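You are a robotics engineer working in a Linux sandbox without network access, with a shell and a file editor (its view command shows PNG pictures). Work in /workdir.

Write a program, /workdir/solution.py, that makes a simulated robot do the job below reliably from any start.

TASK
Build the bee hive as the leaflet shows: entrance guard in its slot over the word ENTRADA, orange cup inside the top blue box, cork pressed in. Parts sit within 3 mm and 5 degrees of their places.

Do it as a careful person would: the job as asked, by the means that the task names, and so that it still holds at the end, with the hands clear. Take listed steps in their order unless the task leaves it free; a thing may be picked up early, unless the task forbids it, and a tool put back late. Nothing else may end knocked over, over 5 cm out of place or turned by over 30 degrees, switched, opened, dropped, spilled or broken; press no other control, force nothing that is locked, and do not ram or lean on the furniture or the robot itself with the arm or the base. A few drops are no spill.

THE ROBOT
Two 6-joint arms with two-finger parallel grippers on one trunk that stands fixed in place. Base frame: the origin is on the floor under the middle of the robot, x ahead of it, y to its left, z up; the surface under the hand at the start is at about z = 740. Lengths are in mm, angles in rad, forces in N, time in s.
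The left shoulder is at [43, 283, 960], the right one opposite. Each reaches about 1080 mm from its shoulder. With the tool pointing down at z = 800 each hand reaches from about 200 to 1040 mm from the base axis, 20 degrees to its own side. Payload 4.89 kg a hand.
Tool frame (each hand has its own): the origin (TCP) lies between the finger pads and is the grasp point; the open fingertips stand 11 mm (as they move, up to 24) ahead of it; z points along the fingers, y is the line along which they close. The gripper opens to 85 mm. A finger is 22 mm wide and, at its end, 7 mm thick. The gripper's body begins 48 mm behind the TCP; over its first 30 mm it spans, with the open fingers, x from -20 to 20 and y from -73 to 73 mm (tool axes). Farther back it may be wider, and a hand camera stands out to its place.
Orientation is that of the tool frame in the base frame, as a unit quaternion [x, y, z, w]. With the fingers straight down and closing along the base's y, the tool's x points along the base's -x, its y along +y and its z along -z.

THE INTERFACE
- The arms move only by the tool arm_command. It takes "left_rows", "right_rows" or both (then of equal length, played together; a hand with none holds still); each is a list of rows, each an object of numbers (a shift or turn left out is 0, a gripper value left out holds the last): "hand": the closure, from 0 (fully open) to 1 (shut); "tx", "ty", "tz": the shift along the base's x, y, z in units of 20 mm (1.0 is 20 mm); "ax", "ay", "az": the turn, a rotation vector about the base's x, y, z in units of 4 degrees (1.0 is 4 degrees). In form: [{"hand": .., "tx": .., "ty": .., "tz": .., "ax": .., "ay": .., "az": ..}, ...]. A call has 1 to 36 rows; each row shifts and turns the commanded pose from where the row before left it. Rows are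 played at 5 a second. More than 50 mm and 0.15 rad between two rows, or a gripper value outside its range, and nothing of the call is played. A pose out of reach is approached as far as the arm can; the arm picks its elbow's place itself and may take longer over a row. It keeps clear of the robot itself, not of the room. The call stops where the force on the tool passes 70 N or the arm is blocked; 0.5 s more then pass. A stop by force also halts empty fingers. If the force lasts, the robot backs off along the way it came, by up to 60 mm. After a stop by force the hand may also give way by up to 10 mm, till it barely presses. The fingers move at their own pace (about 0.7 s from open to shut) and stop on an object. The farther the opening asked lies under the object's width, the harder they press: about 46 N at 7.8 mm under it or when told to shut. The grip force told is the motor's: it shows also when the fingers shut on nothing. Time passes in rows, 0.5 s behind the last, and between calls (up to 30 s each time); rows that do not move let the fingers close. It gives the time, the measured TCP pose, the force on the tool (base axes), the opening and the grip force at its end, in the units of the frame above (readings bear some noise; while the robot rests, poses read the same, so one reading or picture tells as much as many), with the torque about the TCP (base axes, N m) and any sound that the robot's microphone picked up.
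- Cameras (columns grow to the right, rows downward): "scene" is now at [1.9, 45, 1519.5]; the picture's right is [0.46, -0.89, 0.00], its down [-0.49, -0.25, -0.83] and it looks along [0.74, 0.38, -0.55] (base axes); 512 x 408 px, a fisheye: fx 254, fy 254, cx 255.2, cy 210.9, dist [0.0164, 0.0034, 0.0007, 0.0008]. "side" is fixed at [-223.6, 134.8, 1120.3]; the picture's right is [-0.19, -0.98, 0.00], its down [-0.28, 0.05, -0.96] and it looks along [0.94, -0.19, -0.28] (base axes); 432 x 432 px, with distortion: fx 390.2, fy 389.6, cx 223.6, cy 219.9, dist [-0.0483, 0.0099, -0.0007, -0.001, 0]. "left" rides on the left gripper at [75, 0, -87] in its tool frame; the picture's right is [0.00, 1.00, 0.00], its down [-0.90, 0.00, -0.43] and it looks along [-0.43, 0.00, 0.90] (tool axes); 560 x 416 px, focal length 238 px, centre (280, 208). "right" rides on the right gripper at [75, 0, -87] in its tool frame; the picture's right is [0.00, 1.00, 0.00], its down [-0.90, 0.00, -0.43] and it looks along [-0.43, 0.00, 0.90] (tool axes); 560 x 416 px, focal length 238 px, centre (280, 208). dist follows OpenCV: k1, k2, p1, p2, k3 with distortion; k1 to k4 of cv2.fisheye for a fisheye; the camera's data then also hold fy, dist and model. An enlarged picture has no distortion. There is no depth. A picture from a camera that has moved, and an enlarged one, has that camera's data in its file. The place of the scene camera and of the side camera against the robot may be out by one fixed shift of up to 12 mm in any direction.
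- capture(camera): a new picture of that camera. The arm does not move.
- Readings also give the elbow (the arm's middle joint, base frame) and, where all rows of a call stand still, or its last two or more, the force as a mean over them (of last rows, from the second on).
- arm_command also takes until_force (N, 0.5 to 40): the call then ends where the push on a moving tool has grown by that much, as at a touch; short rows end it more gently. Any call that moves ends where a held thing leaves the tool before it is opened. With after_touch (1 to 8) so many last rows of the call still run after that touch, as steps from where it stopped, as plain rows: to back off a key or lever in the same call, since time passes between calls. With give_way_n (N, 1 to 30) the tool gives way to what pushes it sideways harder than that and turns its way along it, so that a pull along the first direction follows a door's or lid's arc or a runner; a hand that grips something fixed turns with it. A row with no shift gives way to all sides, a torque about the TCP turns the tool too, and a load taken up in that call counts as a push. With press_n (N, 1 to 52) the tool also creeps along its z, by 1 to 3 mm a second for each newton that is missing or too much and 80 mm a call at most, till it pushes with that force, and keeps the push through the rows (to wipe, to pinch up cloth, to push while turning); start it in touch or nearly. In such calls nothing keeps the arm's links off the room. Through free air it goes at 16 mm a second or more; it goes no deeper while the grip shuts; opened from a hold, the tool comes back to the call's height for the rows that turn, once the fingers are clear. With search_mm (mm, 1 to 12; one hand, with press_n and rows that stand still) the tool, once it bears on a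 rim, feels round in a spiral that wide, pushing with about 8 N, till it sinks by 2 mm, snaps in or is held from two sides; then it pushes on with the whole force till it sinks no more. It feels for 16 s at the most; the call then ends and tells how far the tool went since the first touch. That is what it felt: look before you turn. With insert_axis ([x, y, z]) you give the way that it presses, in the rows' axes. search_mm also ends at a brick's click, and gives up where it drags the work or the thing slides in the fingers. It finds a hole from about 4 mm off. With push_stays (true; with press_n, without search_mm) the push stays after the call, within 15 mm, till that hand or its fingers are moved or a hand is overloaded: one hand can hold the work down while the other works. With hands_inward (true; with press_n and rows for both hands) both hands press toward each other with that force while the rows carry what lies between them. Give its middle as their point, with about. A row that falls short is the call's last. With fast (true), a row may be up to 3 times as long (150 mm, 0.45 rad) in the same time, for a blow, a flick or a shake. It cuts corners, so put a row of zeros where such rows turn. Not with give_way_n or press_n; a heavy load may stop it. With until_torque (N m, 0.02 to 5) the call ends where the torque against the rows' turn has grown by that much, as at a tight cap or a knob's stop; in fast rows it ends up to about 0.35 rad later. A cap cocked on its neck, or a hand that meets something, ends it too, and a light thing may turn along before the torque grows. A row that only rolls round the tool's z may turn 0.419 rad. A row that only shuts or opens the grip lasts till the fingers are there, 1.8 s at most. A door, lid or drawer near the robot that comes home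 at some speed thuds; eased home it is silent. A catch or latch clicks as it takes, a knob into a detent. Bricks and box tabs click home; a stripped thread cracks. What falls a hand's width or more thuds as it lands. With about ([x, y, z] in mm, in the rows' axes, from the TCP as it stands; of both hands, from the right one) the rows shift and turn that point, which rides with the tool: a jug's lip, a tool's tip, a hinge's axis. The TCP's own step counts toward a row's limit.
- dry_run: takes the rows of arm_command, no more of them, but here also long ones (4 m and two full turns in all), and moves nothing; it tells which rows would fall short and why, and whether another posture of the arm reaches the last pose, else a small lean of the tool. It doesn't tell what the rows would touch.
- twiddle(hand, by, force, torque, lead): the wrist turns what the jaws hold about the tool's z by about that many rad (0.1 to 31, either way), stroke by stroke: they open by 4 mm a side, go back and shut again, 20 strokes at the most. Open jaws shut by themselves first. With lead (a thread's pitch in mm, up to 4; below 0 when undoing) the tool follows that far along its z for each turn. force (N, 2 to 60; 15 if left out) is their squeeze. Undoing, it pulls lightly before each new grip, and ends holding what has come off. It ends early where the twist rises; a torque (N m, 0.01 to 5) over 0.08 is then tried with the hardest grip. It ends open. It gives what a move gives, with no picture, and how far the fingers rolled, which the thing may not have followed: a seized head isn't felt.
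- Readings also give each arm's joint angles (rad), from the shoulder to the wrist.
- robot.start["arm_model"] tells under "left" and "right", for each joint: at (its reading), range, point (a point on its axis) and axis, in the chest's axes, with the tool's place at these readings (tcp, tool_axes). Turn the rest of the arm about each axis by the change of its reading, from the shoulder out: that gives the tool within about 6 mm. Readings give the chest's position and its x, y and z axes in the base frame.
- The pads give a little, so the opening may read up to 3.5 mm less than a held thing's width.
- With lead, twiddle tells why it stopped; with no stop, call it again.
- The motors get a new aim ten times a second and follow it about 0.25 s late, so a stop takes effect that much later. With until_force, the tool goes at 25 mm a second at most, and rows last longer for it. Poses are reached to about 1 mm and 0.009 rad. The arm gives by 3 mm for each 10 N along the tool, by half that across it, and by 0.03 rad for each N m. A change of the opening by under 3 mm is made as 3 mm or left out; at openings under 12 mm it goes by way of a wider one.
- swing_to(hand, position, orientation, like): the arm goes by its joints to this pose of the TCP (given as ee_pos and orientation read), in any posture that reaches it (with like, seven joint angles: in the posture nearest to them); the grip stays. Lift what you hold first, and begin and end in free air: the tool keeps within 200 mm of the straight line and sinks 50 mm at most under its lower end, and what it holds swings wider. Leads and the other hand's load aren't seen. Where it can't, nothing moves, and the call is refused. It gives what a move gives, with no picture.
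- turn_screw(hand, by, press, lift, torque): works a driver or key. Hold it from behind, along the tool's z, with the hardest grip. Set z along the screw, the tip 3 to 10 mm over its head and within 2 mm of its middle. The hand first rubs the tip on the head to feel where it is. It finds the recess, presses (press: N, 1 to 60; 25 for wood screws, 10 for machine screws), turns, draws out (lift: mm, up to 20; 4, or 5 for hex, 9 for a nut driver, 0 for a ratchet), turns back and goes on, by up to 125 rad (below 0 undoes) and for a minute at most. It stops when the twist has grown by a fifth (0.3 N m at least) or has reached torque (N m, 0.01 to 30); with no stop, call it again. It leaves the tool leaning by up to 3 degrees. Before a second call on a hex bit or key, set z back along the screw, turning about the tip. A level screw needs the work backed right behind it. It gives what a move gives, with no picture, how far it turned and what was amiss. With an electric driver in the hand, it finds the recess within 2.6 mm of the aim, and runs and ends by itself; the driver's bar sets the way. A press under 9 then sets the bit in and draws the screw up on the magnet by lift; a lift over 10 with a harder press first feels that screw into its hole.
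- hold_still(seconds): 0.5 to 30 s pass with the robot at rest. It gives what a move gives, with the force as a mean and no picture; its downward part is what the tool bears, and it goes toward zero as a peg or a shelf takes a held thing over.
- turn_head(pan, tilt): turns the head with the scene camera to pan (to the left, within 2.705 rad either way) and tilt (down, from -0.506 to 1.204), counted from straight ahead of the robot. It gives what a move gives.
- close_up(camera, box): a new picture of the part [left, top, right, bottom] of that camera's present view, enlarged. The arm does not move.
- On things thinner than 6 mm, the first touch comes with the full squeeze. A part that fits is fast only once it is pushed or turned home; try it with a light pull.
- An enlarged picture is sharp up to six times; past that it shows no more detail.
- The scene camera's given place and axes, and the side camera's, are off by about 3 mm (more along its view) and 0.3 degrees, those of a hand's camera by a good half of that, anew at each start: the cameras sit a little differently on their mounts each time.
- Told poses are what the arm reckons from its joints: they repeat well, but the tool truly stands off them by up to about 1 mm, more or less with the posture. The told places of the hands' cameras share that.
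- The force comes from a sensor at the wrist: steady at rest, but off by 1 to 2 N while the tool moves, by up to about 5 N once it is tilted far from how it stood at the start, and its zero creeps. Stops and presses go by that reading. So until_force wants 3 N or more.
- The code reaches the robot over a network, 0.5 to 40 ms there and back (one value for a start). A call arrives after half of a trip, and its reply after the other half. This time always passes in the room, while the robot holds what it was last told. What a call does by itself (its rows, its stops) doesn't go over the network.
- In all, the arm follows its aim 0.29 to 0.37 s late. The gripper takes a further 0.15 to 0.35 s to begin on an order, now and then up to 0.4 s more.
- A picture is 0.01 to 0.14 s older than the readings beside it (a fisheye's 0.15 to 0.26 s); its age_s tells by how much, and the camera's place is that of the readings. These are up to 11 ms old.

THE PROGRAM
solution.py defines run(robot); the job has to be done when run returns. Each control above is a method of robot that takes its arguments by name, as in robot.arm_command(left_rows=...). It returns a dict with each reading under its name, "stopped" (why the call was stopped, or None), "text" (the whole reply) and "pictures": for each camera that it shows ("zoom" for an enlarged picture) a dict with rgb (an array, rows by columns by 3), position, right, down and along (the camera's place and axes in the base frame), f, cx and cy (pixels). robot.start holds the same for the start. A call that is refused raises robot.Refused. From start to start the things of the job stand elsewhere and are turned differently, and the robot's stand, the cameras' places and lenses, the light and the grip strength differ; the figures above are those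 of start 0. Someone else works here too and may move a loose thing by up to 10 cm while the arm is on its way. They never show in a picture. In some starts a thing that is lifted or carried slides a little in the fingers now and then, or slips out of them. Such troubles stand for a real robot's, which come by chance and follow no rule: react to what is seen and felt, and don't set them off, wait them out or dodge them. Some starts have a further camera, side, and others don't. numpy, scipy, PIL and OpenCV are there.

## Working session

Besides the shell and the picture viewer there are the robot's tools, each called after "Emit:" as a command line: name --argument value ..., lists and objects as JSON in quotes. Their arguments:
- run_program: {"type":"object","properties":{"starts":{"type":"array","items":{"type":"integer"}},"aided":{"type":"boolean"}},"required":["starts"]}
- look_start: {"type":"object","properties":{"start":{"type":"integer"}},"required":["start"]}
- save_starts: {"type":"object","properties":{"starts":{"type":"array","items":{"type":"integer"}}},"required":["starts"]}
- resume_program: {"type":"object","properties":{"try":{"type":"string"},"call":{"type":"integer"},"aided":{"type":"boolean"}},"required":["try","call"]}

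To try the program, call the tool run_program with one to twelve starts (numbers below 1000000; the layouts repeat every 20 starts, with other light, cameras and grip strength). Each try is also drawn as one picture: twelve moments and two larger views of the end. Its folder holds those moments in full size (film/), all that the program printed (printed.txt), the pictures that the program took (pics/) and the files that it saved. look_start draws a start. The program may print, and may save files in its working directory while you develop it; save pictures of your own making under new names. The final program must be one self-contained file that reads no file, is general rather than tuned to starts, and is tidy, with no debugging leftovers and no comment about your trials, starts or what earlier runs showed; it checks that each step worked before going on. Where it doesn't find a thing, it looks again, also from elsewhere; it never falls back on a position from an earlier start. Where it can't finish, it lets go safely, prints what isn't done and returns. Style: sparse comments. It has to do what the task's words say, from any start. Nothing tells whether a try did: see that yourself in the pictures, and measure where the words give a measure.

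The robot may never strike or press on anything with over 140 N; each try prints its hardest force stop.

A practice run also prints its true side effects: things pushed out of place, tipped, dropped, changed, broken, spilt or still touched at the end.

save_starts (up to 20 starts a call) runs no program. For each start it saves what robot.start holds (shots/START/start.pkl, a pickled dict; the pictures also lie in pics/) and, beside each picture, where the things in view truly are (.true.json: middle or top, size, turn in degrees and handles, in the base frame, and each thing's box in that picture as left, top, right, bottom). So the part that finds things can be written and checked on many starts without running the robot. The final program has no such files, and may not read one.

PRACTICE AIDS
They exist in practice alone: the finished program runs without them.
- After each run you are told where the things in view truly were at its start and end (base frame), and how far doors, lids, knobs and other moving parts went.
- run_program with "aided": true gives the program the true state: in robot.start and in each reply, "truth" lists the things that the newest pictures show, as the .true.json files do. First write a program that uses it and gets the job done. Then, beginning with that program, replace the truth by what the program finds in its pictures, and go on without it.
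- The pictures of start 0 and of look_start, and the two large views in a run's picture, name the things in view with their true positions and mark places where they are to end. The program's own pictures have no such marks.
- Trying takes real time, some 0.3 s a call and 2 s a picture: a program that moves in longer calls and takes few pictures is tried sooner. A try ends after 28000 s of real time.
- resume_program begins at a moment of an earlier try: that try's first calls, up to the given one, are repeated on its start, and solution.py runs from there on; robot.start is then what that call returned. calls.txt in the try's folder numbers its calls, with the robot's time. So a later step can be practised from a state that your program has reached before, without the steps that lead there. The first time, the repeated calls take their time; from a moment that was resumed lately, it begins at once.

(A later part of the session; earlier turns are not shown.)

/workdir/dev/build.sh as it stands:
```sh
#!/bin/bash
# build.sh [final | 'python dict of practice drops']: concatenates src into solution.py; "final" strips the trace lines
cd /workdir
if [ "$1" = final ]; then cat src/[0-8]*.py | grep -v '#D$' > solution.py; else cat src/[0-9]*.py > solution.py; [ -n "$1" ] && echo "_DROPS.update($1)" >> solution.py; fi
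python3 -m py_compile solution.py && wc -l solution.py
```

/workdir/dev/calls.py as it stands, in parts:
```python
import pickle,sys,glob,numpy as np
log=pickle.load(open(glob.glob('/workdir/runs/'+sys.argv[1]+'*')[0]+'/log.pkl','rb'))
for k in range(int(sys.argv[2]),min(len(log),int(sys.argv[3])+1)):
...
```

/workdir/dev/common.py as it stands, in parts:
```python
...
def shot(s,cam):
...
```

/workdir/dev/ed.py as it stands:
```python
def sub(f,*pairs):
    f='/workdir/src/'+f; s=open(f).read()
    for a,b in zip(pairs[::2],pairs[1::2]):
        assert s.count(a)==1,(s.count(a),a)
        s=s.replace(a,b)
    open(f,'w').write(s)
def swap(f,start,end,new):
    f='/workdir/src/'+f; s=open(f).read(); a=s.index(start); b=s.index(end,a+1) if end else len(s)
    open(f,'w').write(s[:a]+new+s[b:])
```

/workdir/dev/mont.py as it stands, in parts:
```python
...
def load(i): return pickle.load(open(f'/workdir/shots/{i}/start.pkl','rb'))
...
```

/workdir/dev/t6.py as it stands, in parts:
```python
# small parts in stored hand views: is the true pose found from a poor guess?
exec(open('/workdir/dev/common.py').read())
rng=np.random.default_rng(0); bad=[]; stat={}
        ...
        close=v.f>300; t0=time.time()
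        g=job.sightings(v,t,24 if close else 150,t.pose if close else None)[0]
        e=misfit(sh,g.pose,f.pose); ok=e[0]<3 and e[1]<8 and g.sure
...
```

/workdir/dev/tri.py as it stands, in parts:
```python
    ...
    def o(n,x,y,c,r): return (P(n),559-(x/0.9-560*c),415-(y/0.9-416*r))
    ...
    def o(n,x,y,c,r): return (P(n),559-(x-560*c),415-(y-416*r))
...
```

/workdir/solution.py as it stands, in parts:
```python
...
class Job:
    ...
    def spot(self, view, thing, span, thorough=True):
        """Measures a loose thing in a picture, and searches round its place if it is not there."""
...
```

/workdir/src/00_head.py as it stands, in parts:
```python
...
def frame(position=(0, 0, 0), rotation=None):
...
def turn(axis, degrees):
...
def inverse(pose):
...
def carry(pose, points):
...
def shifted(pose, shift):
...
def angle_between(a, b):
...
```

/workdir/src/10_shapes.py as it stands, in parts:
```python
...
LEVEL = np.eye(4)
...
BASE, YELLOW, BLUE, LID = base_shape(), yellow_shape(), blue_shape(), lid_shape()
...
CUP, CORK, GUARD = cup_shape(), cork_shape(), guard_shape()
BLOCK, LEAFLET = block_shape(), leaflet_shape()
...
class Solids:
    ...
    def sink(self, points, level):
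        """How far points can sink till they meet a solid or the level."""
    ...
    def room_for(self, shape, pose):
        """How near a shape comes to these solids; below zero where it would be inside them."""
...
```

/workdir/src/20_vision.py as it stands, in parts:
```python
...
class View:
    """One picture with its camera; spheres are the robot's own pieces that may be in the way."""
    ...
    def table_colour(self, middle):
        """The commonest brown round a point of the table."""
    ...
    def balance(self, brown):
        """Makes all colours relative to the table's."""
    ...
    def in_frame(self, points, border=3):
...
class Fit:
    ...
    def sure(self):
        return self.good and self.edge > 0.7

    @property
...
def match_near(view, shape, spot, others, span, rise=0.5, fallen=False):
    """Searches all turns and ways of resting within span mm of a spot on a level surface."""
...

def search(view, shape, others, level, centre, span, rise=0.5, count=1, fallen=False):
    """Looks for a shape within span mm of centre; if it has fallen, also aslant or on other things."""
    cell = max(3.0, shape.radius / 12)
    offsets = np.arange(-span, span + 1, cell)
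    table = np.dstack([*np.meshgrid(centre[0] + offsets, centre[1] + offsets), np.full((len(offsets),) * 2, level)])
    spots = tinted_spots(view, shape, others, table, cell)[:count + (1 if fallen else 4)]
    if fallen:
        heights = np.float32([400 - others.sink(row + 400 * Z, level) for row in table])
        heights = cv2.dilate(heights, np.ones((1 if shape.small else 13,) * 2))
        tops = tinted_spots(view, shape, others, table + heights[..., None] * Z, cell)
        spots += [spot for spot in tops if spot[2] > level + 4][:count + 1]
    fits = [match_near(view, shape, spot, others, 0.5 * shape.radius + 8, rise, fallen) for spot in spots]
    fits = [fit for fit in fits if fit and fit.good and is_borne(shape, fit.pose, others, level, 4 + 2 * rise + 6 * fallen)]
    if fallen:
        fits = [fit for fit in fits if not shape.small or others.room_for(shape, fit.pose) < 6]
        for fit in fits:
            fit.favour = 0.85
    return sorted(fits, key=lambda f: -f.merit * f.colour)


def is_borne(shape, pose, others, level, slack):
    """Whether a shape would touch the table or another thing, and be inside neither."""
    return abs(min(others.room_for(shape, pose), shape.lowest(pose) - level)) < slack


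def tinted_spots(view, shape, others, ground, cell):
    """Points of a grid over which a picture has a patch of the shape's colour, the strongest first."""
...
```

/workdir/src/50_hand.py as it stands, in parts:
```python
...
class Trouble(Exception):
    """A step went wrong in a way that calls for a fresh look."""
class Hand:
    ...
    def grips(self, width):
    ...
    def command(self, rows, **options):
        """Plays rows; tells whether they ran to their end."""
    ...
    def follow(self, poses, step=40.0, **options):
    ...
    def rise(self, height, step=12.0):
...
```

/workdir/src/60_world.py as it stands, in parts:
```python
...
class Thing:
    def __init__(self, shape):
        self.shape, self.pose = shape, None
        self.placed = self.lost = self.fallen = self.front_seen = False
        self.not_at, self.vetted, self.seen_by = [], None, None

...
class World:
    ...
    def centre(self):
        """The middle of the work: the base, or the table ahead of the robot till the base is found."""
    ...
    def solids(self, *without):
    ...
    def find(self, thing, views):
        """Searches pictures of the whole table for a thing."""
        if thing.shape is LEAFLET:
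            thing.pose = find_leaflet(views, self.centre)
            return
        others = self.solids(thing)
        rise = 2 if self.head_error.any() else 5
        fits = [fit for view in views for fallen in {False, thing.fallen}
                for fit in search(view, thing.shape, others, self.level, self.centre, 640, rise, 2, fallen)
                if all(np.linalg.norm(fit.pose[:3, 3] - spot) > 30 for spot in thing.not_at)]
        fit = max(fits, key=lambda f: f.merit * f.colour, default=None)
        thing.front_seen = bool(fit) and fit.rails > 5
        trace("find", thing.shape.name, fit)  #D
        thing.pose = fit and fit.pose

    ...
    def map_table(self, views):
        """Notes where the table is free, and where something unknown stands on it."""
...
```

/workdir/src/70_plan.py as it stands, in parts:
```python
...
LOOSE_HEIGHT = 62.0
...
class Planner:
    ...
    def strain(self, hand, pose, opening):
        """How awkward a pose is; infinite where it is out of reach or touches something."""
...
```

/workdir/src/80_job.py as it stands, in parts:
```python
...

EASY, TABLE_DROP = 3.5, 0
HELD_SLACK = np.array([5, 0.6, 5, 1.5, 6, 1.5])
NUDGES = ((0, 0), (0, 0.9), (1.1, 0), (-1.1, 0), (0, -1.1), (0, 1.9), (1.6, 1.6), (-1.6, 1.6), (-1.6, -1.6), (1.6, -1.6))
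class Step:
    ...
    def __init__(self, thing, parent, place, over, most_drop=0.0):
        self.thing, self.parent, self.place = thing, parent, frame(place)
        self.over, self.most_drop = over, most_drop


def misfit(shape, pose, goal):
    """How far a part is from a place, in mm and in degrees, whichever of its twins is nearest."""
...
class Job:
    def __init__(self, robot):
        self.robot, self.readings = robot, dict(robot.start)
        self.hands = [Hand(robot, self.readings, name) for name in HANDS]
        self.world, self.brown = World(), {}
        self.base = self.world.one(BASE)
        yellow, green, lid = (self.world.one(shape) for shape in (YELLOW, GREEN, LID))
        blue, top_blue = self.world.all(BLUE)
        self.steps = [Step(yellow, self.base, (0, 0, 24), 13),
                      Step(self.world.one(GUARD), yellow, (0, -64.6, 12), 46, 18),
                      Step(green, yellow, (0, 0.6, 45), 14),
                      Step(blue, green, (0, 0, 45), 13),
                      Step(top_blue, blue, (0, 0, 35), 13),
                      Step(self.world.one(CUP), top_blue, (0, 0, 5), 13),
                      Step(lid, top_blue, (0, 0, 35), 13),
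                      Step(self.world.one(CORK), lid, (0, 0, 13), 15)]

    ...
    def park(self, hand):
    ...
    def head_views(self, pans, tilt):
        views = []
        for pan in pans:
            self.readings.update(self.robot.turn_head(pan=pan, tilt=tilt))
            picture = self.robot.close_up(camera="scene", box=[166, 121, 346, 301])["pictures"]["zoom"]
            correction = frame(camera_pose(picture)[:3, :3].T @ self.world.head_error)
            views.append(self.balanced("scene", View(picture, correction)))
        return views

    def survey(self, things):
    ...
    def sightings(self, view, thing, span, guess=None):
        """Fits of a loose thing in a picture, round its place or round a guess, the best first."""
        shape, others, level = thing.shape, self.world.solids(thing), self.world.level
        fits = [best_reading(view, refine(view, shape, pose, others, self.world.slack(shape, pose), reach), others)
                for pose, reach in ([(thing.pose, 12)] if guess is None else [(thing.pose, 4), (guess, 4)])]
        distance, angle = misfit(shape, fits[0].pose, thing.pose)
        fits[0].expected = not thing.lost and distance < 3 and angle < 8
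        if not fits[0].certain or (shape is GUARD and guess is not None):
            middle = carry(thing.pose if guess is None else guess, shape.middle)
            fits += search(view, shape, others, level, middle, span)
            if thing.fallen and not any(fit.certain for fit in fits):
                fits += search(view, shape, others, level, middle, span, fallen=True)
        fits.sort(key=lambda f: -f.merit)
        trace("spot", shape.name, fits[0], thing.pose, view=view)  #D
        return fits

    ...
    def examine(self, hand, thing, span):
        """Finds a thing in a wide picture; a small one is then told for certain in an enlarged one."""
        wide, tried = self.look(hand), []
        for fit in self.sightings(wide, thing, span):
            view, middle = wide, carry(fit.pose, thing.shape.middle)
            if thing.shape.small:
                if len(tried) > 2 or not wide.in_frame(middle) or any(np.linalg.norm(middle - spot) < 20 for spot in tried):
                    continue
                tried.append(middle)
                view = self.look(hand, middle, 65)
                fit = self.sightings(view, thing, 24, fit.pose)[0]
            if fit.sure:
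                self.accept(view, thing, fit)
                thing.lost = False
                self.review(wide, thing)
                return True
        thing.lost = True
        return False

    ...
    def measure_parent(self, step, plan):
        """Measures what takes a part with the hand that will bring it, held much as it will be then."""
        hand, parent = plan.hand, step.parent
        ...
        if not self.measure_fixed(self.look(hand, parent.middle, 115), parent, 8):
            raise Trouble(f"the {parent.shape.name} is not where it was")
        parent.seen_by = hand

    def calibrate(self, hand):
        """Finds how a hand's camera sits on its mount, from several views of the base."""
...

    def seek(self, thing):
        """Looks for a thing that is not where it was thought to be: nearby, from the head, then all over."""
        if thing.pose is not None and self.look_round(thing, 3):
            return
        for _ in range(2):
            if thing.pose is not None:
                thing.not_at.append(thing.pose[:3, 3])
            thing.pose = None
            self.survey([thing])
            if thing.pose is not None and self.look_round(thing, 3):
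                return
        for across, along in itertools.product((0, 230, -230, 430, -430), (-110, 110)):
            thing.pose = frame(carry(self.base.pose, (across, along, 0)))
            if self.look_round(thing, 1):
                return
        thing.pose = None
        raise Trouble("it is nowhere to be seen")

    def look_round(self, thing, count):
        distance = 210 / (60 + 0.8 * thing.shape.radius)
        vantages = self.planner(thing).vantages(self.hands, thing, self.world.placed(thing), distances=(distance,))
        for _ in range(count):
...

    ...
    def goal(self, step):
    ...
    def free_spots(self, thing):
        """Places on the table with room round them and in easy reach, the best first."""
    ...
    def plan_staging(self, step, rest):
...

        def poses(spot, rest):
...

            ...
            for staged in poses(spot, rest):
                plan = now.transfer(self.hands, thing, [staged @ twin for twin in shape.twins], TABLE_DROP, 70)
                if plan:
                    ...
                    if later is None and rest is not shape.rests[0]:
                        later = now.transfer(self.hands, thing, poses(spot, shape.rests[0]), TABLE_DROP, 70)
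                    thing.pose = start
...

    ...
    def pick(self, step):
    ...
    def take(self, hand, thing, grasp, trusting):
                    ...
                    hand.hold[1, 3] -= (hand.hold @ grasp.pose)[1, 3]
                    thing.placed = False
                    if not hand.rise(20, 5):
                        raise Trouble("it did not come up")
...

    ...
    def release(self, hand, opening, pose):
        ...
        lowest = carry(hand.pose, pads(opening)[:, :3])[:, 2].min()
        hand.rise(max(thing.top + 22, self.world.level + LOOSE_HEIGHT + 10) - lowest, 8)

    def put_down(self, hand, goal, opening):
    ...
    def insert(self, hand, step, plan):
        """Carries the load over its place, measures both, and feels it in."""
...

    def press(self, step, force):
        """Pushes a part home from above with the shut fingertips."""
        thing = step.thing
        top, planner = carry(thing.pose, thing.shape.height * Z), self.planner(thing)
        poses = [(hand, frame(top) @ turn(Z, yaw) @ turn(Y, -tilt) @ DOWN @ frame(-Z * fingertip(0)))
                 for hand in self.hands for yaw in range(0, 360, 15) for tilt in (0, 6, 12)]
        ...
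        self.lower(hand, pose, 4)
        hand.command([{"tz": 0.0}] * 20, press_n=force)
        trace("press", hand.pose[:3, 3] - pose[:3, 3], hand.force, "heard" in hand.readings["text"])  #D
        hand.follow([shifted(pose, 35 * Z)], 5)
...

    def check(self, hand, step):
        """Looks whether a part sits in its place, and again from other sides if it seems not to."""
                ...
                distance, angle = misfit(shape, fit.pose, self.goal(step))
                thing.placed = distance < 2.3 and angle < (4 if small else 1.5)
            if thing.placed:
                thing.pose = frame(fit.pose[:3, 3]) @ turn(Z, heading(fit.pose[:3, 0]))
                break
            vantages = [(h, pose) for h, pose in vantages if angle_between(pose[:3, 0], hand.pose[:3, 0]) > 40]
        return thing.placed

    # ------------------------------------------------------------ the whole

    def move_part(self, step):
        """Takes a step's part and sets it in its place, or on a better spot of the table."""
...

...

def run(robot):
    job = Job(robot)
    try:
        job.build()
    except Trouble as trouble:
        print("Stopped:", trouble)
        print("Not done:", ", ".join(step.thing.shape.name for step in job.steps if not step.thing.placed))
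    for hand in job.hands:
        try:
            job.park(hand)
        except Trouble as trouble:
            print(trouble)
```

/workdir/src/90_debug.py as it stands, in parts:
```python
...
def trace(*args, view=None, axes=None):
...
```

```bash
cd /workdir && cat > /tmp/e.py <<'E'
exec(open('/workdir/dev/ed.py').read())
swap('20_vision.py','def search(','def is_borne','''def search(view, shape, others, level, centre, span, rise=0.5, count=1, fallen=False):
    """Looks for a shape at centre and within span mm of it; if it has fallen, also aslant or on other things."""
    spots = [np.r_[centre[:2], level]] if span < 300 and view.in_frame(centre) else []
    if fallen and spots:
        spots += [np.r_[centre[:2], height] for height in [centre[2] - shape.height / 2] if height > level + 4]
    if span:
        cell = max(3.0, shape.radius / 12)
        offsets = np.arange(-span, span + 1, cell)
        table = np.dstack([*np.meshgrid(centre[0] + offsets, centre[1] + offsets), np.full((len(offsets),) * 2, level)])
        spots += tinted_spots(view, shape, others, table, cell)[:count + (1 if fallen else 4)]
        if fallen:
            heights = np.float32([400 - others.sink(row + 400 * Z, level) for row in table])
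            heights = cv2.dilate(heights, np.ones((1 if shape.small else 13,) * 2))
            tops = tinted_spots(view, shape, others, table + heights[..., None] * Z, cell)
            spots += [spot for spot in tops if spot[2] > level + 4][:count + 1]
    fits = [match_near(view, shape, spot, others, 0.5 * shape.radius + 8, rise, fallen) for spot in spots]
    fits = [fit for fit in fits if fit and fit.good and is_borne(shape, fit.pose, others, level, 4 + 2 * rise + 6 * fallen)]
    if fallen:
        fits = [fit for fit in fits if not shape.small or others.room_for(shape, fit.pose) < 6]
        for fit in fits:
            fit.favour = 0.85
    return sorted(fits, key=lambda f: -f.merit * f.colour)


''')
sub('80_job.py','if not fits[0].certain or (shape is GUARD and guess is not None):','if guess is not None or not fits[0].certain:','self.sightings(view, thing, 24, fit.pose)','self.sightings(view, thing, 0, fit.pose)')
E
python3 /tmp/e.py; sed -i 's/24 if close/0 if close/' dev/t6.py; python3 dev/t6.py 01 guard,cork,cup
```

```text
014_start49 102 cork True [0.1 0. ] e0.67 c0.97 m9 true e0.68 c0.97 m10 s1.00
014_start49 150 cork True [0. 0.] e0.67 c0.96 m10 true e0.67 c0.97 m10 s1.00
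('cork', False) 84 ok 84.0 near 84.0 edge [0.72 0.81 0.93] t 0.2
('cup', False) 52 ok 42.0 near 52.0 edge [0.7  0.88 0.95] t 0.1
('guard', False) 43 ok 39.0 near 43.0 edge [0.73 0.84 0.93] t 1.2
('guard', True) 13 ok 13.0 near 13.0 edge [0.89 0.91 0.93] t 0.4
('cup', True) 11 ok 11.0 near 11.0 edge [0.97 0.98 0.99] t 0.1
('cork', True) 21 ok 19.0 near 21.0 edge [0.67 0.71 0.89] t 0.1
```

View /workdir/view/a.png

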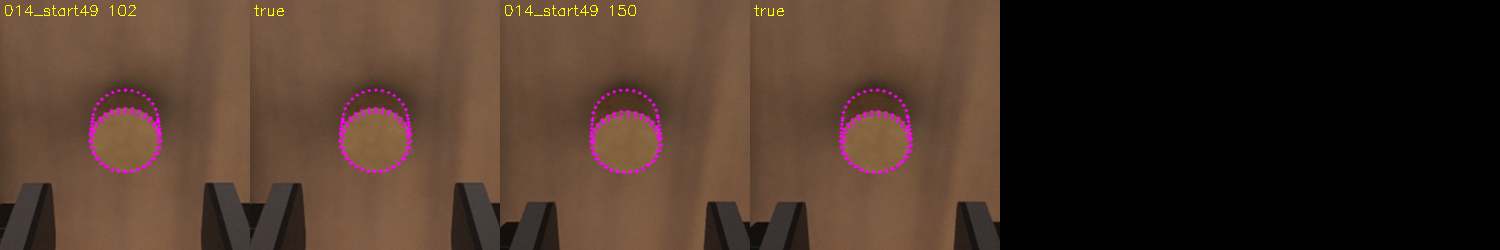

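```bash
cd /workdir && cat > /tmp/e.py <<'E'
exec(open('/workdir/dev/ed.py').read())
sub('20_vision.py','return self.good and self.edge > 0.7\n','return self.good and self.edge + 0.15 * self.colour > 0.76\n')
E
python3 /tmp/e.py; cat > dev/t7.py <<'E'
# head survey on stored runs
exec(open('/workdir/dev/common.py').read())
from multiprocessing import Pool
def one(d):
    s=int(d.split('start')[1]); truth=shot(s%20,'left')[1]
    if not glob.glob(d+'/log.pkl'): return ''
    log=pickle.load(open(d+'/log.pkl','rb'))
    pics=[r['pictures']['zoom'] for n,k,r in log[:12] if n=='close_up' and k['camera']=='scene'][:3]
    w=World(); V=[View(p) for p in pics]; b=V[0].table_colour(w.centre); V=[v.balance(b) for v in V]
    t0=time.time(); o=[]
    for t in w.things:
        w.find(t,V)
        c=[P for q,P in truth if q is t.shape]
        if t.shape in (BASE,LEAFLET):
            if t.pose is None: o.append(t.shape.name+' NONE')
            continue
        if t.pose is None: o.append(t.shape.name+' NONE'); continue
        if not c: continue
        e=min(misfit(t.shape,t.pose,P) for P in c)
        if e[0]>22 or e[1]>12: o.append(f'{t.shape.name} {e[0]:.0f}mm {e[1]:.0f}d')
    return f'{d[5:]} {b.round(2)} {time.time()-t0:.0f}s '+' | '.join(o)
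D={int(d.split('start')[1]):d for d in sorted(glob.glob('runs/'+sys.argv[1]+'*')) if glob.glob(d+'/log.pkl')}
with Pool(2) as p: print(*p.map(one,list(D.values())),sep='\n')
E
OMP_NUM_THREADS=1 python3 dev/t7.py 01
```

```text
011_start24 [0.3 0.3] 21s 
013_start40 [0.26 0.3 ] 20s 
012_start41 [0.22 0.22] 23s 
013_start42 [0.29 0.31] 23s guard 124mm 132d
013_start43 [0.3 0.3] 22s 
014_start45 [0.32 0.34] 23s 
013_start46 [0.34 0.31] 25s 
014_start47 [0.34 0.39] 22s 
014_start48 [0.26 0.3 ] 23s 
014_start49 [0.29 0.26] 24s 
014_start50 [0.3  0.32] 25s 
014_start51 [0.26 0.34] 24s 
```

```bash
cd /workdir && for d in runs/013_* runs/014_*; do echo -n "${d:5} "; grep -E -B1 -A0 "s cork \[" $d/trace.txt | grep -v '^--' | cut -d' ' -f3-9 | tr '\n' ' '; grep " press " $d/trace.txt | cut -d' ' -f3- | tr '\n' ' '; echo; done | cut -c1-230
```

```text
013_start40 lower [-0.07, -0.17, 7.17] [0.5, -0.2, 0.5] cork [0.53, 0.13, -3.13] [0.0, -0.5, 23.5] press [0.08, 0.6, -2.17] [-6.0, -4.2, 50.7] True 
013_start42 lower [0.06, 0.64, 0.16] [0.7, -0.1, 1.3] cork [0.36, 0.24, -0.24] [-0.5, 0.5, 24.5] press [-0.68, -0.01, -1.93] [-3.6, 0.0, 50.8] True 
013_start43 lower [0.45, 0.21, 7.24] [-0.1, -0.8, -0.1] cork [0.55, 0.11, -0.36] [0.3, -0.5, 25.1] press [-0.52, -0.19, -2.08] [-3.0, 1.3, 50.6] True 
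013_start45 
013_start46 lower [0.55, -0.4, 0.13] [0.4, -0.3, 0.7] cork [0.55, -0.4, -3.37] [0.7, -0.8, 25.2] press [0.18, 0.14, -1.7] [-2.9, 2.3, 51.1] True 
013_start47 
014_start45 
014_start47 lower [0.49, -0.32, 0.47] [-1.3, 0.3, 2.2] cork [0.09, -0.32, 0.17] [-0.6, 0.3, 25.2] press [0.65, 0.17, -2.01] [-2.7, 1.9, 49.8] True 
014_start48 lower [1.13, 0.01, 0.42] [0.0, -0.6, 1.7] cork [0.73, -0.39, -2.38] [-2.0, 1.1, 24.7] press [0.17, -0.04, -1.38] [-4.9, 2.8, 51.1] False 
014_start49 
014_start50 lower [0.2, -0.28, 0.13] [0.2, 0.3, 1.5] cork [0.4, -0.38, -4.27] [0.0, 0.3, 26.0] press [0.35, -0.2, -0.92] [0.6, -0.9, 5.1] True press [-0.01, -0.67, -0.73] [-5.0, 3.9, 52.0] False 
014_start51 
```

```bash
cd /workdir && python3 - <<'E'
import pickle,numpy as np
for d in ('012_start41','013_start40','014_start51'):
    log=pickle.load(open(f'runs/{d}/log.pkl','rb'))
    for i,(n,k,r) in enumerate(log):
        if r.get('stopped') and 'left the tool' in r['stopped']:
            h='left' if 'left_rows' in k else 'right'
            print(d,i,r['stopped'][:200]); print('   ',[l for l in r['text'].split('\n') if 'hear' in l or 'sound' in l])
            for j in range(i-3,i+3):
                q=log[j][2]
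                if h+'_finger_gap' in q: print('   ',j,log[j][0],len(log[j][1].get(h+'_rows',[])),q['time'],q[h+'_ee_pos'],q[h+'_finger_gap'],q[h+'_grip_force'],q[h+'_ft_force'])
E
grep -A6 "left the tool" runs/012_start41/trace.txt runs/014_start51/trace.txt runs/013_start40/trace.txt | cut -d/ -f3 | cut -c10-190
```

```text
012_start41 168 stopped in row 15 (right hand): the held thing left the tool; the commanded pose is now the measured one
    ['heard: thud']
    165 arm_command 4 330.4 [655.8, -450.2, 792.4] 35.6 18.5 [0.0, 0.4, 0.3]
    167 arm_command 2 331.9 [654.7, -450.7, 847.5] 35.6 18.8 [-0.2, -0.1, 0.3]
    168 arm_command 20 335.4 [800.3, -160.7, 968.9] 33.1 0.1 [-0.3, 0.7, 1.0]
    169 arm_command 13 339.6 [686.0, -270.1, 844.7] 33.1 0.1 [-0.8, 0.4, 1.1]
013_start40 201 stopped in row 5 (right hand): the held thing left the tool; the commanded pose is now the measured one
    []
    198 arm_command 4 410.4 [844.2, -309.8, 808.9] 15.9 70.2 [0.0, -0.1, -1.6]
    200 arm_command 2 412.1 [844.3, -309.7, 864.1] 15.9 70.6 [-0.2, 0.0, -1.9]
    201 arm_command 6 413.5 [784.4, -185.7, 855.8] 0.0 56.5 [0.4, -0.3, 0.0]
    202 arm_command 3 415.4 [784.3, -185.5, 856.0] 30.8 0.1 [0.1, -0.4, 0.1]
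    203 arm_command 8 417.9 [853.8, -213.4, 969.9] 30.8 0.2 [-0.2, -0.2, -0.1]
014_start51 612 stopped in row 7 (right hand): the held thing left the tool; the commanded pose is now the measured one
    ['heard: thud']
    610 arm_command 2 1458.9 [668.6, -352.5, 864.4] 16.0 44.8 [-0.2, -0.1, -1.3]
    611 arm_command 6 1461.6 [734.9, -213.1, 861.1] 16.0 44.8 [-0.1, -0.4, -1.0]
    612 arm_command 9 1463.4 [734.5, -132.1, 1004.5] 0.0 34.2 [0.1, -0.5, 0.8]
    613 arm_command 3 1465.1 [734.3, -131.7, 1004.3] 30.8 0.2 [-0.3, -0.7, 1.0]
    614 arm_command 1 1466.2 [734.2, -131.9, 1029.4] 30.8 0.0 [0.1, -0.2, 0.2]
:c168 36s STOP right stopped in row 15 (right hand): the held thing left the tool; the commanded pose is now the measured one [-0.3, 0.7, 1.0] [800.3, -160.7, 968.9] 335.40
-c171 38s #49 held cup [[683.8, -269.8, 815.4] yaw -45.4 tilt 5.5 e0.23 c0.05 s0.97 m-100] d[3.7, 0.1, -3.4] w[-0.0, -5.6, -0.0]

:c612 400s STOP right stopped in row 7 (right hand): the held thing left the tool; the commanded pose is now the measured one [0.1, -0.5, 0.8] [734.5, -132.1, 1004.5] 1463.40
-c616 400s #193 spot lid [[737.9, -167.4, 740.0] yaw 89.8 tilt 0.0 e0.97 c0.94 s1.00 m50] d[3.8, -78.8, -191.6] w[0.1, -0.3, 0.1]
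-c616 401s plan lid [right cost 0.1 later None drop 0.0 place lean 0 cam -180 at [734.0, 10.0, 925.0]] from [738.0, -167.0, 740.0] lean 0
-c619 401s #194 spot lid [[737.4, -167.1, 739.9] yaw 89.7 tilt 0.0 e0.93 c0.97 s0.96 m51] d[-0.5, 0.3, -0.1] w[-0.0, -0.0, -0.1]
-c622 401s #195 between lid [[737.2, -167.4, 739.6] yaw 89.8 tilt 0.0 e0.91 c0.93 s0.85 m43] d[-0.2, -0.3, -0.3] w[0.0, -0.0, 0.1]
-c623 401s grip 16.00 44.70 [-0.5, 0.0, 0.5]
-c625 401s #196 held lid [[737.4, -166.1, 759.4] yaw 90.2 tilt 0.6 e0.91 c0.94 s0.87 m43] d[0.1, -0.1, 0.5] w[0.1, -0.5, -0.3]

:c201 45s STOP right stopped in row 5 (right hand): the held thing left the tool; the commanded pose is now the measured one [0.4, -0.3, 0.0] [784.4, -185.7, 855.8] 413.50
-c204 46s #71 spot lid [[859.6, -274.5, 739.9] yaw 155.7 tilt 0.0 e0.97 c0.96 s1.00 m60] d[41.3, -61.5, -0.1] w[0.0, -0.0, 155.7]
-c204 46s plan lid [right cost 0.2 later None drop 0.0 place lean 0 cam -135 at [689.0, -3.0, 924.0]] from [860.0, -274.0, 740.0] lean 0
-c207 46s #72 spot lid [[859.7, -275.7, 740.2] yaw 155.7 tilt 0.0 e0.92 c0.95 s0.96 m52] d[0.1, -1.2, 0.3] w[-0.0, 0.0, 0.1]
-c210 46s #73 between lid [[859.5, -275.5, 739.9] yaw 155.7 tilt 0.0 e0.86 c0.94 s0.89 m42] d[-0.2, 0.2, -0.4] w[0.0, -0.0, -0.0]
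-c211 46s grip 15.90 69.70 [0.3, -1.0, 0.7]
-c213 46s #74 held lid [[860.1, -275.9, 760.0] yaw 155.7 tilt 0.3 e0.87 c0.88 s0.87 m41] d[0.0, -0.1, 0.0] w[0.2, -0.0, 0.0]
```

```bash
cd /workdir && cat > /tmp/e.py <<'E'
exec(open('/workdir/dev/ed.py').read())
sub('80_job.py','EASY, TABLE_DROP = 3.5, 0\n','EASY, TRIES = 3.5, 6\n','''[staged @ twin for twin in shape.twins], TABLE_DROP, 70)''','''[staged @ twin for twin in shape.twins], rise=70)''',
'poses(spot, shape.rests[0]), TABLE_DROP, 70)','poses(spot, shape.rests[0]), rise=70)',
'''        self.over, self.most_drop = over, most_drop
''','''        self.over, self.most_drop, self.tries = over, most_drop, 0
''',
'''            raise Trouble(f"the {parent.shape.name} is not where it was")
''','''            parent.placed, parent.lost = False, True
            raise Trouble(f"the {parent.shape.name} is not where it was")
''',
'''        hand.command([{"tz": 0.0}] * 20, press_n=force)
''','''        for push in forces:
            hand.command([{"tz": 0.0}] * 10, press_n=push, push_stays=True)
''','def press(self, step, force):','def press(self, step):',
'''        top, planner = carry(thing.pose, thing.shape.height * Z), self.planner(thing)
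''','''        forces = (20, 36, 46, 52) if thing.shape is CORK else (12,)
        top, planner = carry(thing.pose, thing.shape.height * Z), self.planner(thing)
''',
'''                    thing.placed = False
                    if not hand.rise''','''                    thing.placed = thing.fallen = False
                    if not hand.rise''')
swap('80_job.py','    def seek(self','    def look_round','''    def seek(self, thing):
        """Looks for a thing that is not where it was thought to be: nearby, from the head, then all over."""
        if thing.pose is not None and self.look_round(thing, 3):
            return
        thing.not_at = []
        for _ in range(3):
            thing.pose = None
            self.survey([thing])
            if thing.pose is not None:
                thing.not_at.append(thing.pose[:3, 3])
                if self.look_round(thing, 2):
                    return
            thing.fallen = True
        for across, along in itertools.product((0, 230, -230, 430, -430), (-110, 110)):
            thing.pose = frame(carry(self.base.pose, (across, along, 0)))
            if self.look_round(thing, 1):
                return
        thing.pose = None
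        raise Trouble("it is nowhere to be seen")

''')
swap('80_job.py','    def move_part','def run(robot)','''    def is_seated(self, step):
        """Whether a part is down in its place, though perhaps not quite home."""
        thing = step.thing
        if thing.pose is None or thing.lost or not (step.parent.placed or step.parent is self.base):
            return False
        off = carry(inverse(self.goal(step)), thing.middle) - thing.shape.middle
        angle = misfit(thing.shape, thing.pose, self.goal(step))[1]
        if thing.shape in (GUARD, CORK):
            return math.hypot(*off[:2]) < 2.5 and off[2] < (20 if thing.shape is GUARD else 8) and angle < 12
        return np.linalg.norm(off) < 2.3 and angle < (4 if thing.shape.small else 1.5)

    def move_part(self, step):
        """Takes a step's part and sets it in its place, or on a better spot of the table."""
        thing = step.thing
        if thing.pose is None or thing.lost:
            self.seek(thing)
        if self.is_seated(step) and (thing.shape is not GUARD or step.tries % 3):
            hand = self.press(step) if thing.shape in (GUARD, CORK) else step.parent.seen_by
        else:
            plan = self.pick(step)
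            if plan is None:
                return
            if plan.later is not None:
                self.put_down(plan.hand, plan.goal, plan.grasp.opening)
                return
            self.insert(plan.hand, step, plan)
            hand = self.press(step) if thing.shape is CORK else plan.hand
        self.check(hand, step)

    def recover(self):
        """Frees the hands after trouble."""
        for hand in self.hands:
            thing = hand.load
            if thing and hand.grips(hand.width):
                try:
                    self.lay_aside(hand)
                except Trouble:
                    hand.follow([shifted(hand.pose, Z * (self.world.level - hand.pose[2, 3]))], 4, until_force=4)
            if hand.load:
                pose = hand.pose @ hand.hold
                fall = self.world.solids(thing).sink(carry(pose, thing.shape.points), self.world.level).min()
                self.release(hand, hand.width + 15, shifted(pose, -fall * Z))
                thing.lost = thing.fallen = True

    def lay_aside(self, hand):
        thing, opening = hand.load, hand.width + 15
        planner = self.planner(thing)
        goals = [frame(spot) @ turn(Z, yaw) @ rest @ twin for spot in self.free_spots(thing)[:8]
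                 for yaw in range(0, 360, 30) for rest in thing.shape.rests for twin in thing.shape.twins]
        strains = [planner.strain(hand, goal @ inverse(hand.hold), opening) for goal in goals]
        if min(strains, default=np.inf) == np.inf:
            raise Trouble("no place to lay it")
        self.put_down(hand, goals[np.argmin(strains)], opening)

    def attempt(self, step):
        try:
            self.move_part(step)
        except (Trouble, self.robot.Refused) as trouble:
            print(f"{step.thing.shape.name}: {trouble}")
            trace("TROUBLE", step.thing.shape.name, trouble)  #D
            self.recover()

    def prepare(self):
        for hand in self.hands:
            hand.follow([hand.park])
        views = self.survey(self.world.things)
        if self.base.pose is None:
            raise Trouble("the base is nowhere to be seen")
        self.world.map_table(views)
        for hand in self.hands:
            self.calibrate(hand)
        for thing in self.world.things:
            thing.lost = thing.shape.small

    def look_ahead(self):
        """Fetches small parts out of corners that the growing hive would shut off."""
        for step in self.steps[self.steps.index(self.current) + 1:]:
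            thing = step.thing
            if thing.shape.small and not thing.placed and thing.vetted is not thing.pose:
                self.attempt(step)
                thing.vetted = thing.pose

    def build(self):
        self.prepare()
        while self.to_do():
            step = self.current = self.to_do()[0]
            if step.tries == TRIES:
                raise Trouble(f"the {step.thing.shape.name} could not be put in its place")
            step.tries += 1
            self.look_ahead()
            self.attempt(step)
            if step.thing.placed:
                print(f"{step.thing.shape.name}: in its place")

    def to_do(self):
        return [step for step in self.steps if not step.thing.placed]

    def withdraw(self):
        self.recover()
        for hand in self.hands:
            try:
                self.park(hand)
            except Trouble:
                hand.rise(60)


''')
swap('80_job.py','def run(robot)',None,'''def run(robot):
    job = Job(robot)
    try:
        job.build()
    except (Trouble, robot.Refused) as trouble:
        print("Stopped:", trouble)
    finally:
        job.withdraw()
    if job.to_do():
        print("Not done:", ", ".join(step.thing.shape.name for step in job.to_do()))
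''')
sub('80_job.py','''        hand.rise(max(thing.top + 22, self.world.level + LOOSE_HEIGHT + 10) - lowest, 8)
''','''        hand.rise(max(thing.top + 22, self.world.level + LOOSE_HEIGHT + 10, lowest) - lowest, 8)
''','''        self.world, self.brown = World(), {}
''','''        self.world, self.brown, self.current = World(), {}, None
''','''                thing.placed = distance < 2.3 and angle < (4 if small else 1.5)
            if thing.placed:''','''                thing.placed = distance < 2.3 and angle < (4 if small else 1.5)
            if thing.placed:''','''            vantages = [(h, pose) for h, pose in vantages if angle_between(pose[:3, 0], hand.pose[:3, 0]) > 40]
        return thing.placed
''','''            vantages = [(h, pose) for h, pose in vantages if angle_between(pose[:3, 0], hand.pose[:3, 0]) > 40]
        thing.fallen = not thing.placed
''')
sub('60_world.py','self.not_at, self.vetted, self.seen_by = [], None, None','self.not_at, self.vetted, self.seen_by = [], LEVEL, None')
E
python3 /tmp/e.py && dev/build.sh
```

```text
2071 solution.py
```

Emit:
run_program --starts '[45,49,51,52,53,54,55,56,57,58,59]'

```text
start 45: the simulator could not run this start; take another

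start 49: the simulator could not run this start; take another

start 51: the simulator could not run this start; take another

start 52: the simulator could not run this start; take another

start 53: the program ran to its end; ended at 625 s after 259 calls; force stops 0; side effects: none; picture: runs/018_start53/film.png
truly, at the start (base frame, mm): entrance guard middle [746.0, 337.0, 753.0], turned 105.0 degrees; brood box middle [797.0, 130.0, 766.0], turned -85.0 degrees; upper brood box middle [825.0, -202.0, 766.0], turned -91.0 degrees; honey super middle [644.0, 111.0, 761.0], turned -95.0 degrees; honey super middle [634.0, -172.0, 761.0], turned 151.0 degrees; feeder cup middle [869.0, -60.0, 753.0], turned -20.0 degrees; hive lid middle [754.0, -410.0, 760.0], turned 66.0 degrees; vent cork middle [691.0, 253.0, 754.0], turned -77.0 degrees; feeder bottle middle [780.0, -645.0, 822.0], turned 180.0 degrees; parts block middle [785.0, 255.0, 748.0], turned -90.0 degrees
truly, at the end (base frame, mm): entrance guard middle [663.0, -40.0, 799.0], turned -90.0 degrees; brood box middle [732.0, -40.0, 791.0], turned -90.0 degrees; upper brood box middle [735.0, -40.0, 836.0], turned -90.0 degrees; honey super middle [736.0, -40.0, 876.0], turned -90.0 degrees; honey super middle [736.0, -41.0, 911.0], turned 90.0 degrees; feeder cup middle [736.0, -42.0, 908.0], turned -110.0 degrees; hive lid middle [736.0, -42.0, 945.0], turned 90.0 degrees; vent cork middle [736.0, -42.0, 951.0], turned -108.0 degrees
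yellow box: in its place
guard: in its place
green box: in its place
blue box: in its place
blue box: in its place
cup: in its place
lid: in its place
cork: in its place

start 54: the simulator could not run this start; take another

start 55: the simulator could not run this start; take another

start 56: the program ran to its end; ended at 652 s after 251 calls; force stops 0; side effects: none; picture: runs/018_start56/film.png
truly, at the start (base frame, mm): entrance guard middle [944.0, 161.0, 753.0], turned 72.0 degrees; brood box middle [814.0, 59.0, 766.0], turned -76.0 degrees; upper brood box middle [804.0, -266.0, 766.0], turned -91.0 degrees; honey super middle [628.0, 82.0, 761.0], turned -132.0 degrees; honey super middle [653.0, -264.0, 761.0], turned -101.0 degrees; feeder cup middle [808.0, 284.0, 753.0], turned -73.0 degrees; hive lid middle [924.0, -434.0, 760.0], turned 91.0 degrees; vent cork middle [558.0, -49.0, 754.0], turned 124.0 degrees; parts block middle [785.0, 205.0, 748.0], turned -90.0 degrees; feeder bottle middle [780.0, -695.0, 822.0], turned 180.0 degrees
truly, at the end (base frame, mm): entrance guard middle [664.0, -91.0, 799.0], turned -90.0 degrees; brood box middle [732.0, -90.0, 791.0], turned -90.0 degrees; upper brood box middle [736.0, -91.0, 836.0], turned -90.0 degrees; honey super middle [735.0, -90.0, 876.0], turned -90.0 degrees; honey super middle [735.0, -90.0, 911.0], turned -90.0 degrees; feeder cup middle [735.0, -89.0, 908.0], turned -118.0 degrees; hive lid middle [735.0, -90.0, 945.0], turned 90.0 degrees; vent cork middle [735.0, -90.0, 951.0], turned 125.0 degrees
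yellow box: in its place
guard: in its place
green box: in its place
blue box: in its place
blue box: in its place
cup: in its place
lid: in its place
cork: in its place

start 57: the program ran to its end; ended at 680 s after 305 calls; force stops 0; side effects: none; picture: runs/018_start57/film.png
truly, at the start (base frame, mm): entrance guard middle [755.0, 385.0, 753.0], turned 81.0 degrees; brood box middle [877.0, 176.0, 766.0], turned -82.0 degrees; upper brood box middle [858.0, -170.0, 766.0], turned -15.0 degrees; honey super middle [679.0, 180.0, 761.0], turned 51.0 degrees; honey super middle [686.0, -220.0, 761.0], turned -17.0 degrees; feeder cup middle [693.0, 363.0, 753.0], turned 24.0 degrees; hive lid middle [886.0, -407.0, 760.0], turned -128.0 degrees; vent cork middle [959.0, 339.0, 754.0], turned 32.0 degrees; parts block middle [835.0, 305.0, 748.0], turned -90.0 degrees
truly, at the end (base frame, mm): entrance guard middle [712.0, 10.0, 799.0], turned -90.0 degrees; brood box middle [781.0, 11.0, 791.0], turned -90.0 degrees; upper brood box middle [786.0, 10.0, 836.0], turned 90.0 degrees; honey super middle [786.0, 10.0, 876.0], turned 90.0 degrees; honey super middle [786.0, 10.0, 911.0], turned -90.0 degrees; feeder cup middle [786.0, 10.0, 908.0], turned -19.0 degrees; hive lid middle [786.0, 10.0, 945.0], turned -90.0 degrees; vent cork middle [786.0, 10.0, 951.0], turned -54.0 degrees
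yellow box: stopped on the way
yellow box: in its place
guard: in its place
green box: in its place
blue box: in its place
blue box: in its place
cup: in its place
lid: in its place
cork: stopped on the way
cork: in its place

start 58: the simulator could not run this start; take another

start 59: the program ran to its end; ended at 626 s after 276 calls; force stops 0; side effects: none; picture: runs/018_start59/film.png
truly, at the start (base frame, mm): entrance guard middle [828.0, 238.0, 753.0], turned -11.0 degrees; brood box middle [862.0, -12.0, 766.0], turned 164.0 degrees; upper brood box middle [848.0, -318.0, 766.0], turned -85.0 degrees; honey super middle [688.0, 46.0, 761.0], turned -102.0 degrees; honey super middle [656.0, -322.0, 761.0], turned -94.0 degrees; feeder cup middle [715.0, 185.0, 753.0], turned 24.0 degrees; hive lid middle [731.0, -499.0, 760.0], turned -44.0 degrees; vent cork middle [857.0, 89.0, 752.0], turned 3.0 degrees; parts block middle [835.0, 155.0, 748.0], turned -90.0 degrees
truly, at the end (base frame, mm): entrance guard middle [713.0, -141.0, 799.0], turned -90.0 degrees; brood box middle [782.0, -141.0, 791.0], turned -90.0 degrees; upper brood box middle [786.0, -141.0, 836.0], turned -90.0 degrees; honey super middle [786.0, -140.0, 876.0], turned -90.0 degrees; honey super middle [786.0, -140.0, 911.0], turned -90.0 degrees; feeder cup middle [786.0, -140.0, 908.0], turned 39.0 degrees; hive lid middle [786.0, -140.0, 945.0], turned -90.0 degrees; vent cork middle [786.0, -140.0, 951.0], turned 41.0 degrees
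yellow box: in its place
guard: in its place
green box: in its place
blue box: in its place
blue box: in its place
cup: in its place
lid: in its place
cork: in its place
```

```bash
cd /workdir && ls -la runs | tail -12; free -m; df -h /workdir | tail -1; du -sh runs; grep -hE "STOP|TROUBLE" runs/018_start57/trace.txt | cut -c1-200
```

```text
drwxr-xr-x  4 agent agent 12288 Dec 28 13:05 014_start51
drwxr-xr-x  4 agent agent  4096 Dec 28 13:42 018_start45
drwxr-xr-x  4 agent agent  4096 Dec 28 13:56 018_start49
drwxr-xr-x  4 agent agent  4096 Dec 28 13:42 018_start51
drwxr-xr-x  4 agent agent  4096 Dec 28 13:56 018_start52
drwxr-xr-x  4 agent agent  4096 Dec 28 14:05 018_start53
drwxr-xr-x  4 agent agent  4096 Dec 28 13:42 018_start54
drwxr-xr-x  4 agent agent  4096 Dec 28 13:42 018_start55
drwxr-xr-x  4 agent agent  4096 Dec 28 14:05 018_start56
drwxr-xr-x  4 agent agent  4096 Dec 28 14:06 018_start57
drwxr-xr-x  4 agent agent  4096 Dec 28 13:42 018_start58
drwxr-xr-x  4 agent agent  4096 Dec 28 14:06 018_start59
               total        used        free      shared  buff/cache   available
Mem:            3984         279        3795          13          67        3705
Swap:              0           0           0
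/dev/vda        252G  5.4G   76G   7% /
3.6G	runs
c48 32s STOP left stopped in row 4 (left hand): the held thing left the tool; the commanded pose is now the measured one [0.2, 0.1, 1.3] [830.2, 135.2, 867.8] 115.50
c48 32s TROUBLE yellow box stopped on the way
c234 83s STOP left stopped in row 6 (left hand): the held thing left the tool; the commanded pose is now the measured one [-0.3, -0.2, 0.3] [711.9, 14.8, 1006.5] 489.00
c234 83s TROUBLE cork stopped on the way
```

```bash
cd /workdir && for s in 45 49 51 52 54 55 58; do echo "== $s: $(ls runs/018_start$s | tr '\n' ' ') pics $(ls runs/018_start$s/pics | wc -l)"; tail -3 runs/018_start$s/printed.txt 2>/dev/null | cut -c1-200; tail -2 runs/018_start$s/calls.txt 2>/dev/null | cut -c1-160; done; ls runs/018_start53 | grep -v '^f[0-9]'; ls runs | grep -E '^01[5-7]'
```

```text
== 45: f001.jpg f002.jpg f003.jpg f004.jpg f005.jpg f006.jpg f007.jpg f008.jpg f009.jpg f010.jpg f011.jpg f012.jpg f013.jpg f014.jpg f015.jpg f016.jpg f017.jpg f018.jpg f019.jpg f020.jpg f021.jpg f022.jpg f023.jpg f024.jpg f025.jpg f026.jpg f027.jpg f028.jpg f029.jpg f030.jpg f031.jpg pics printed.txt solution.py trace.txt  pics 68
yellow box: in its place
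== 49: f001.jpg f002.jpg f003.jpg f004.jpg f005.jpg f006.jpg f007.jpg f008.jpg f009.jpg f010.jpg f011.jpg f012.jpg f013.jpg f014.jpg f015.jpg f016.jpg f017.jpg f018.jpg f019.jpg f020.jpg f021.jpg f022.jpg f023.jpg f024.jpg f025.jpg f026.jpg f027.jpg f028.jpg f029.jpg f030.jpg f031.jpg f032.jpg f033.jpg f034.jpg f035.jpg f036.jpg f037.jpg f038.jpg f039.jpg f040.jpg f041.jpg f042.jpg f043.jpg f044.jpg f045.jpg f046.jpg f047.jpg f048.jpg f049.jpg f050.jpg f051.jpg f052.jpg f053.jpg f054.jpg f055.jpg f056.jpg f057.jpg f058.jpg f059.jpg f060.jpg f061.jpg f062.jpg f063.jpg f064.jpg f065.jpg f066.jpg f067.jpg f068.jpg f069.jpg f070.jpg f071.jpg f072.jpg f073.jpg f074.jpg f075.jpg f076.jpg f077.jpg f078.jpg f079.jpg f080.jpg f081.jpg f082.jpg f083.jpg f084.jpg pics printed.txt solution.py trace.txt  pics 146
blue box: in its place
cup: in its place
lid: in its place
== 51: f001.jpg f002.jpg f003.jpg f004.jpg f005.jpg f006.jpg f007.jpg f008.jpg f009.jpg f010.jpg f011.jpg f012.jpg f013.jpg f014.jpg f015.jpg f016.jpg f017.jpg f018.jpg f019.jpg f020.jpg f021.jpg f022.jpg f023.jpg f024.jpg f025.jpg f026.jpg f027.jpg f028.jpg f029.jpg f030.jpg f031.jpg f032.jpg f033.jpg f034.jpg pics printed.txt solution.py trace.txt  pics 66
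== 52: f001.jpg f002.jpg f003.jpg f004.jpg f005.jpg f006.jpg f007.jpg f008.jpg f009.jpg f010.jpg f011.jpg f012.jpg f013.jpg f014.jpg f015.jpg f016.jpg f017.jpg f018.jpg f019.jpg f020.jpg f021.jpg f022.jpg f023.jpg f024.jpg f025.jpg f026.jpg f027.jpg f028.jpg f029.jpg f030.jpg f031.jpg f032.jpg f033.jpg f034.jpg f035.jpg f036.jpg f037.jpg f038.jpg f039.jpg f040.jpg f041.jpg f042.jpg f043.jpg f044.jpg f045.jpg f046.jpg f047.jpg f048.jpg f049.jpg f050.jpg f051.jpg f052.jpg f053.jpg f054.jpg f055.jpg f056.jpg f057.jpg f058.jpg f059.jpg f060.jpg f061.jpg f062.jpg f063.jpg f064.jpg f065.jpg f066.jpg f067.jpg f068.jpg f069.jpg f070.jpg pics printed.txt solution.py trace.txt  pics 130
blue box: in its place
blue box: in its place
cup: in its place
== 54: f001.jpg f002.jpg f003.jpg f004.jpg f005.jpg f006.jpg f007.jpg f008.jpg f009.jpg f010.jpg f011.jpg f012.jpg f013.jpg f014.jpg f015.jpg f016.jpg f017.jpg f018.jpg f019.jpg f020.jpg f021.jpg f022.jpg f023.jpg f024.jpg f025.jpg f026.jpg f027.jpg f028.jpg f029.jpg f030.jpg pics printed.txt solution.py trace.txt  pics 66
yellow box: in its place
== 55: f001.jpg f002.jpg f003.jpg f004.jpg f005.jpg f006.jpg f007.jpg f008.jpg f009.jpg f010.jpg f011.jpg f012.jpg f013.jpg f014.jpg f015.jpg f016.jpg f017.jpg f018.jpg f019.jpg f020.jpg f021.jpg f022.jpg f023.jpg f024.jpg f025.jpg f026.jpg f027.jpg f028.jpg f029.jpg f030.jpg f031.jpg f032.jpg f033.jpg f034.jpg f035.jpg f036.jpg f037.jpg f038.jpg f039.jpg f040.jpg f041.jpg f042.jpg f043.jpg f044.jpg f045.jpg f046.jpg f047.jpg pics printed.txt solution.py trace.txt  pics 84
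yellow box: in its place
guard: in its place
green box: in its place
== 58: f001.jpg f002.jpg f003.jpg f004.jpg f005.jpg f006.jpg f007.jpg f008.jpg f009.jpg f010.jpg f011.jpg f012.jpg f013.jpg f014.jpg f015.jpg f016.jpg f017.jpg f018.jpg f019.jpg f020.jpg f021.jpg f022.jpg f023.jpg f024.jpg f025.jpg f026.jpg f027.jpg f028.jpg f029.jpg f030.jpg f031.jpg f032.jpg f033.jpg f034.jpg f035.jpg f036.jpg f037.jpg f038.jpg f039.jpg f040.jpg f041.jpg f042.jpg f043.jpg f044.jpg f045.jpg f046.jpg f047.jpg pics printed.txt solution.py trace.txt  pics 80
yellow box: in its place
calls.txt
film
film.png
log.pkl
pics
printed.txt
solution.py
trace.txt
views.pkl
```

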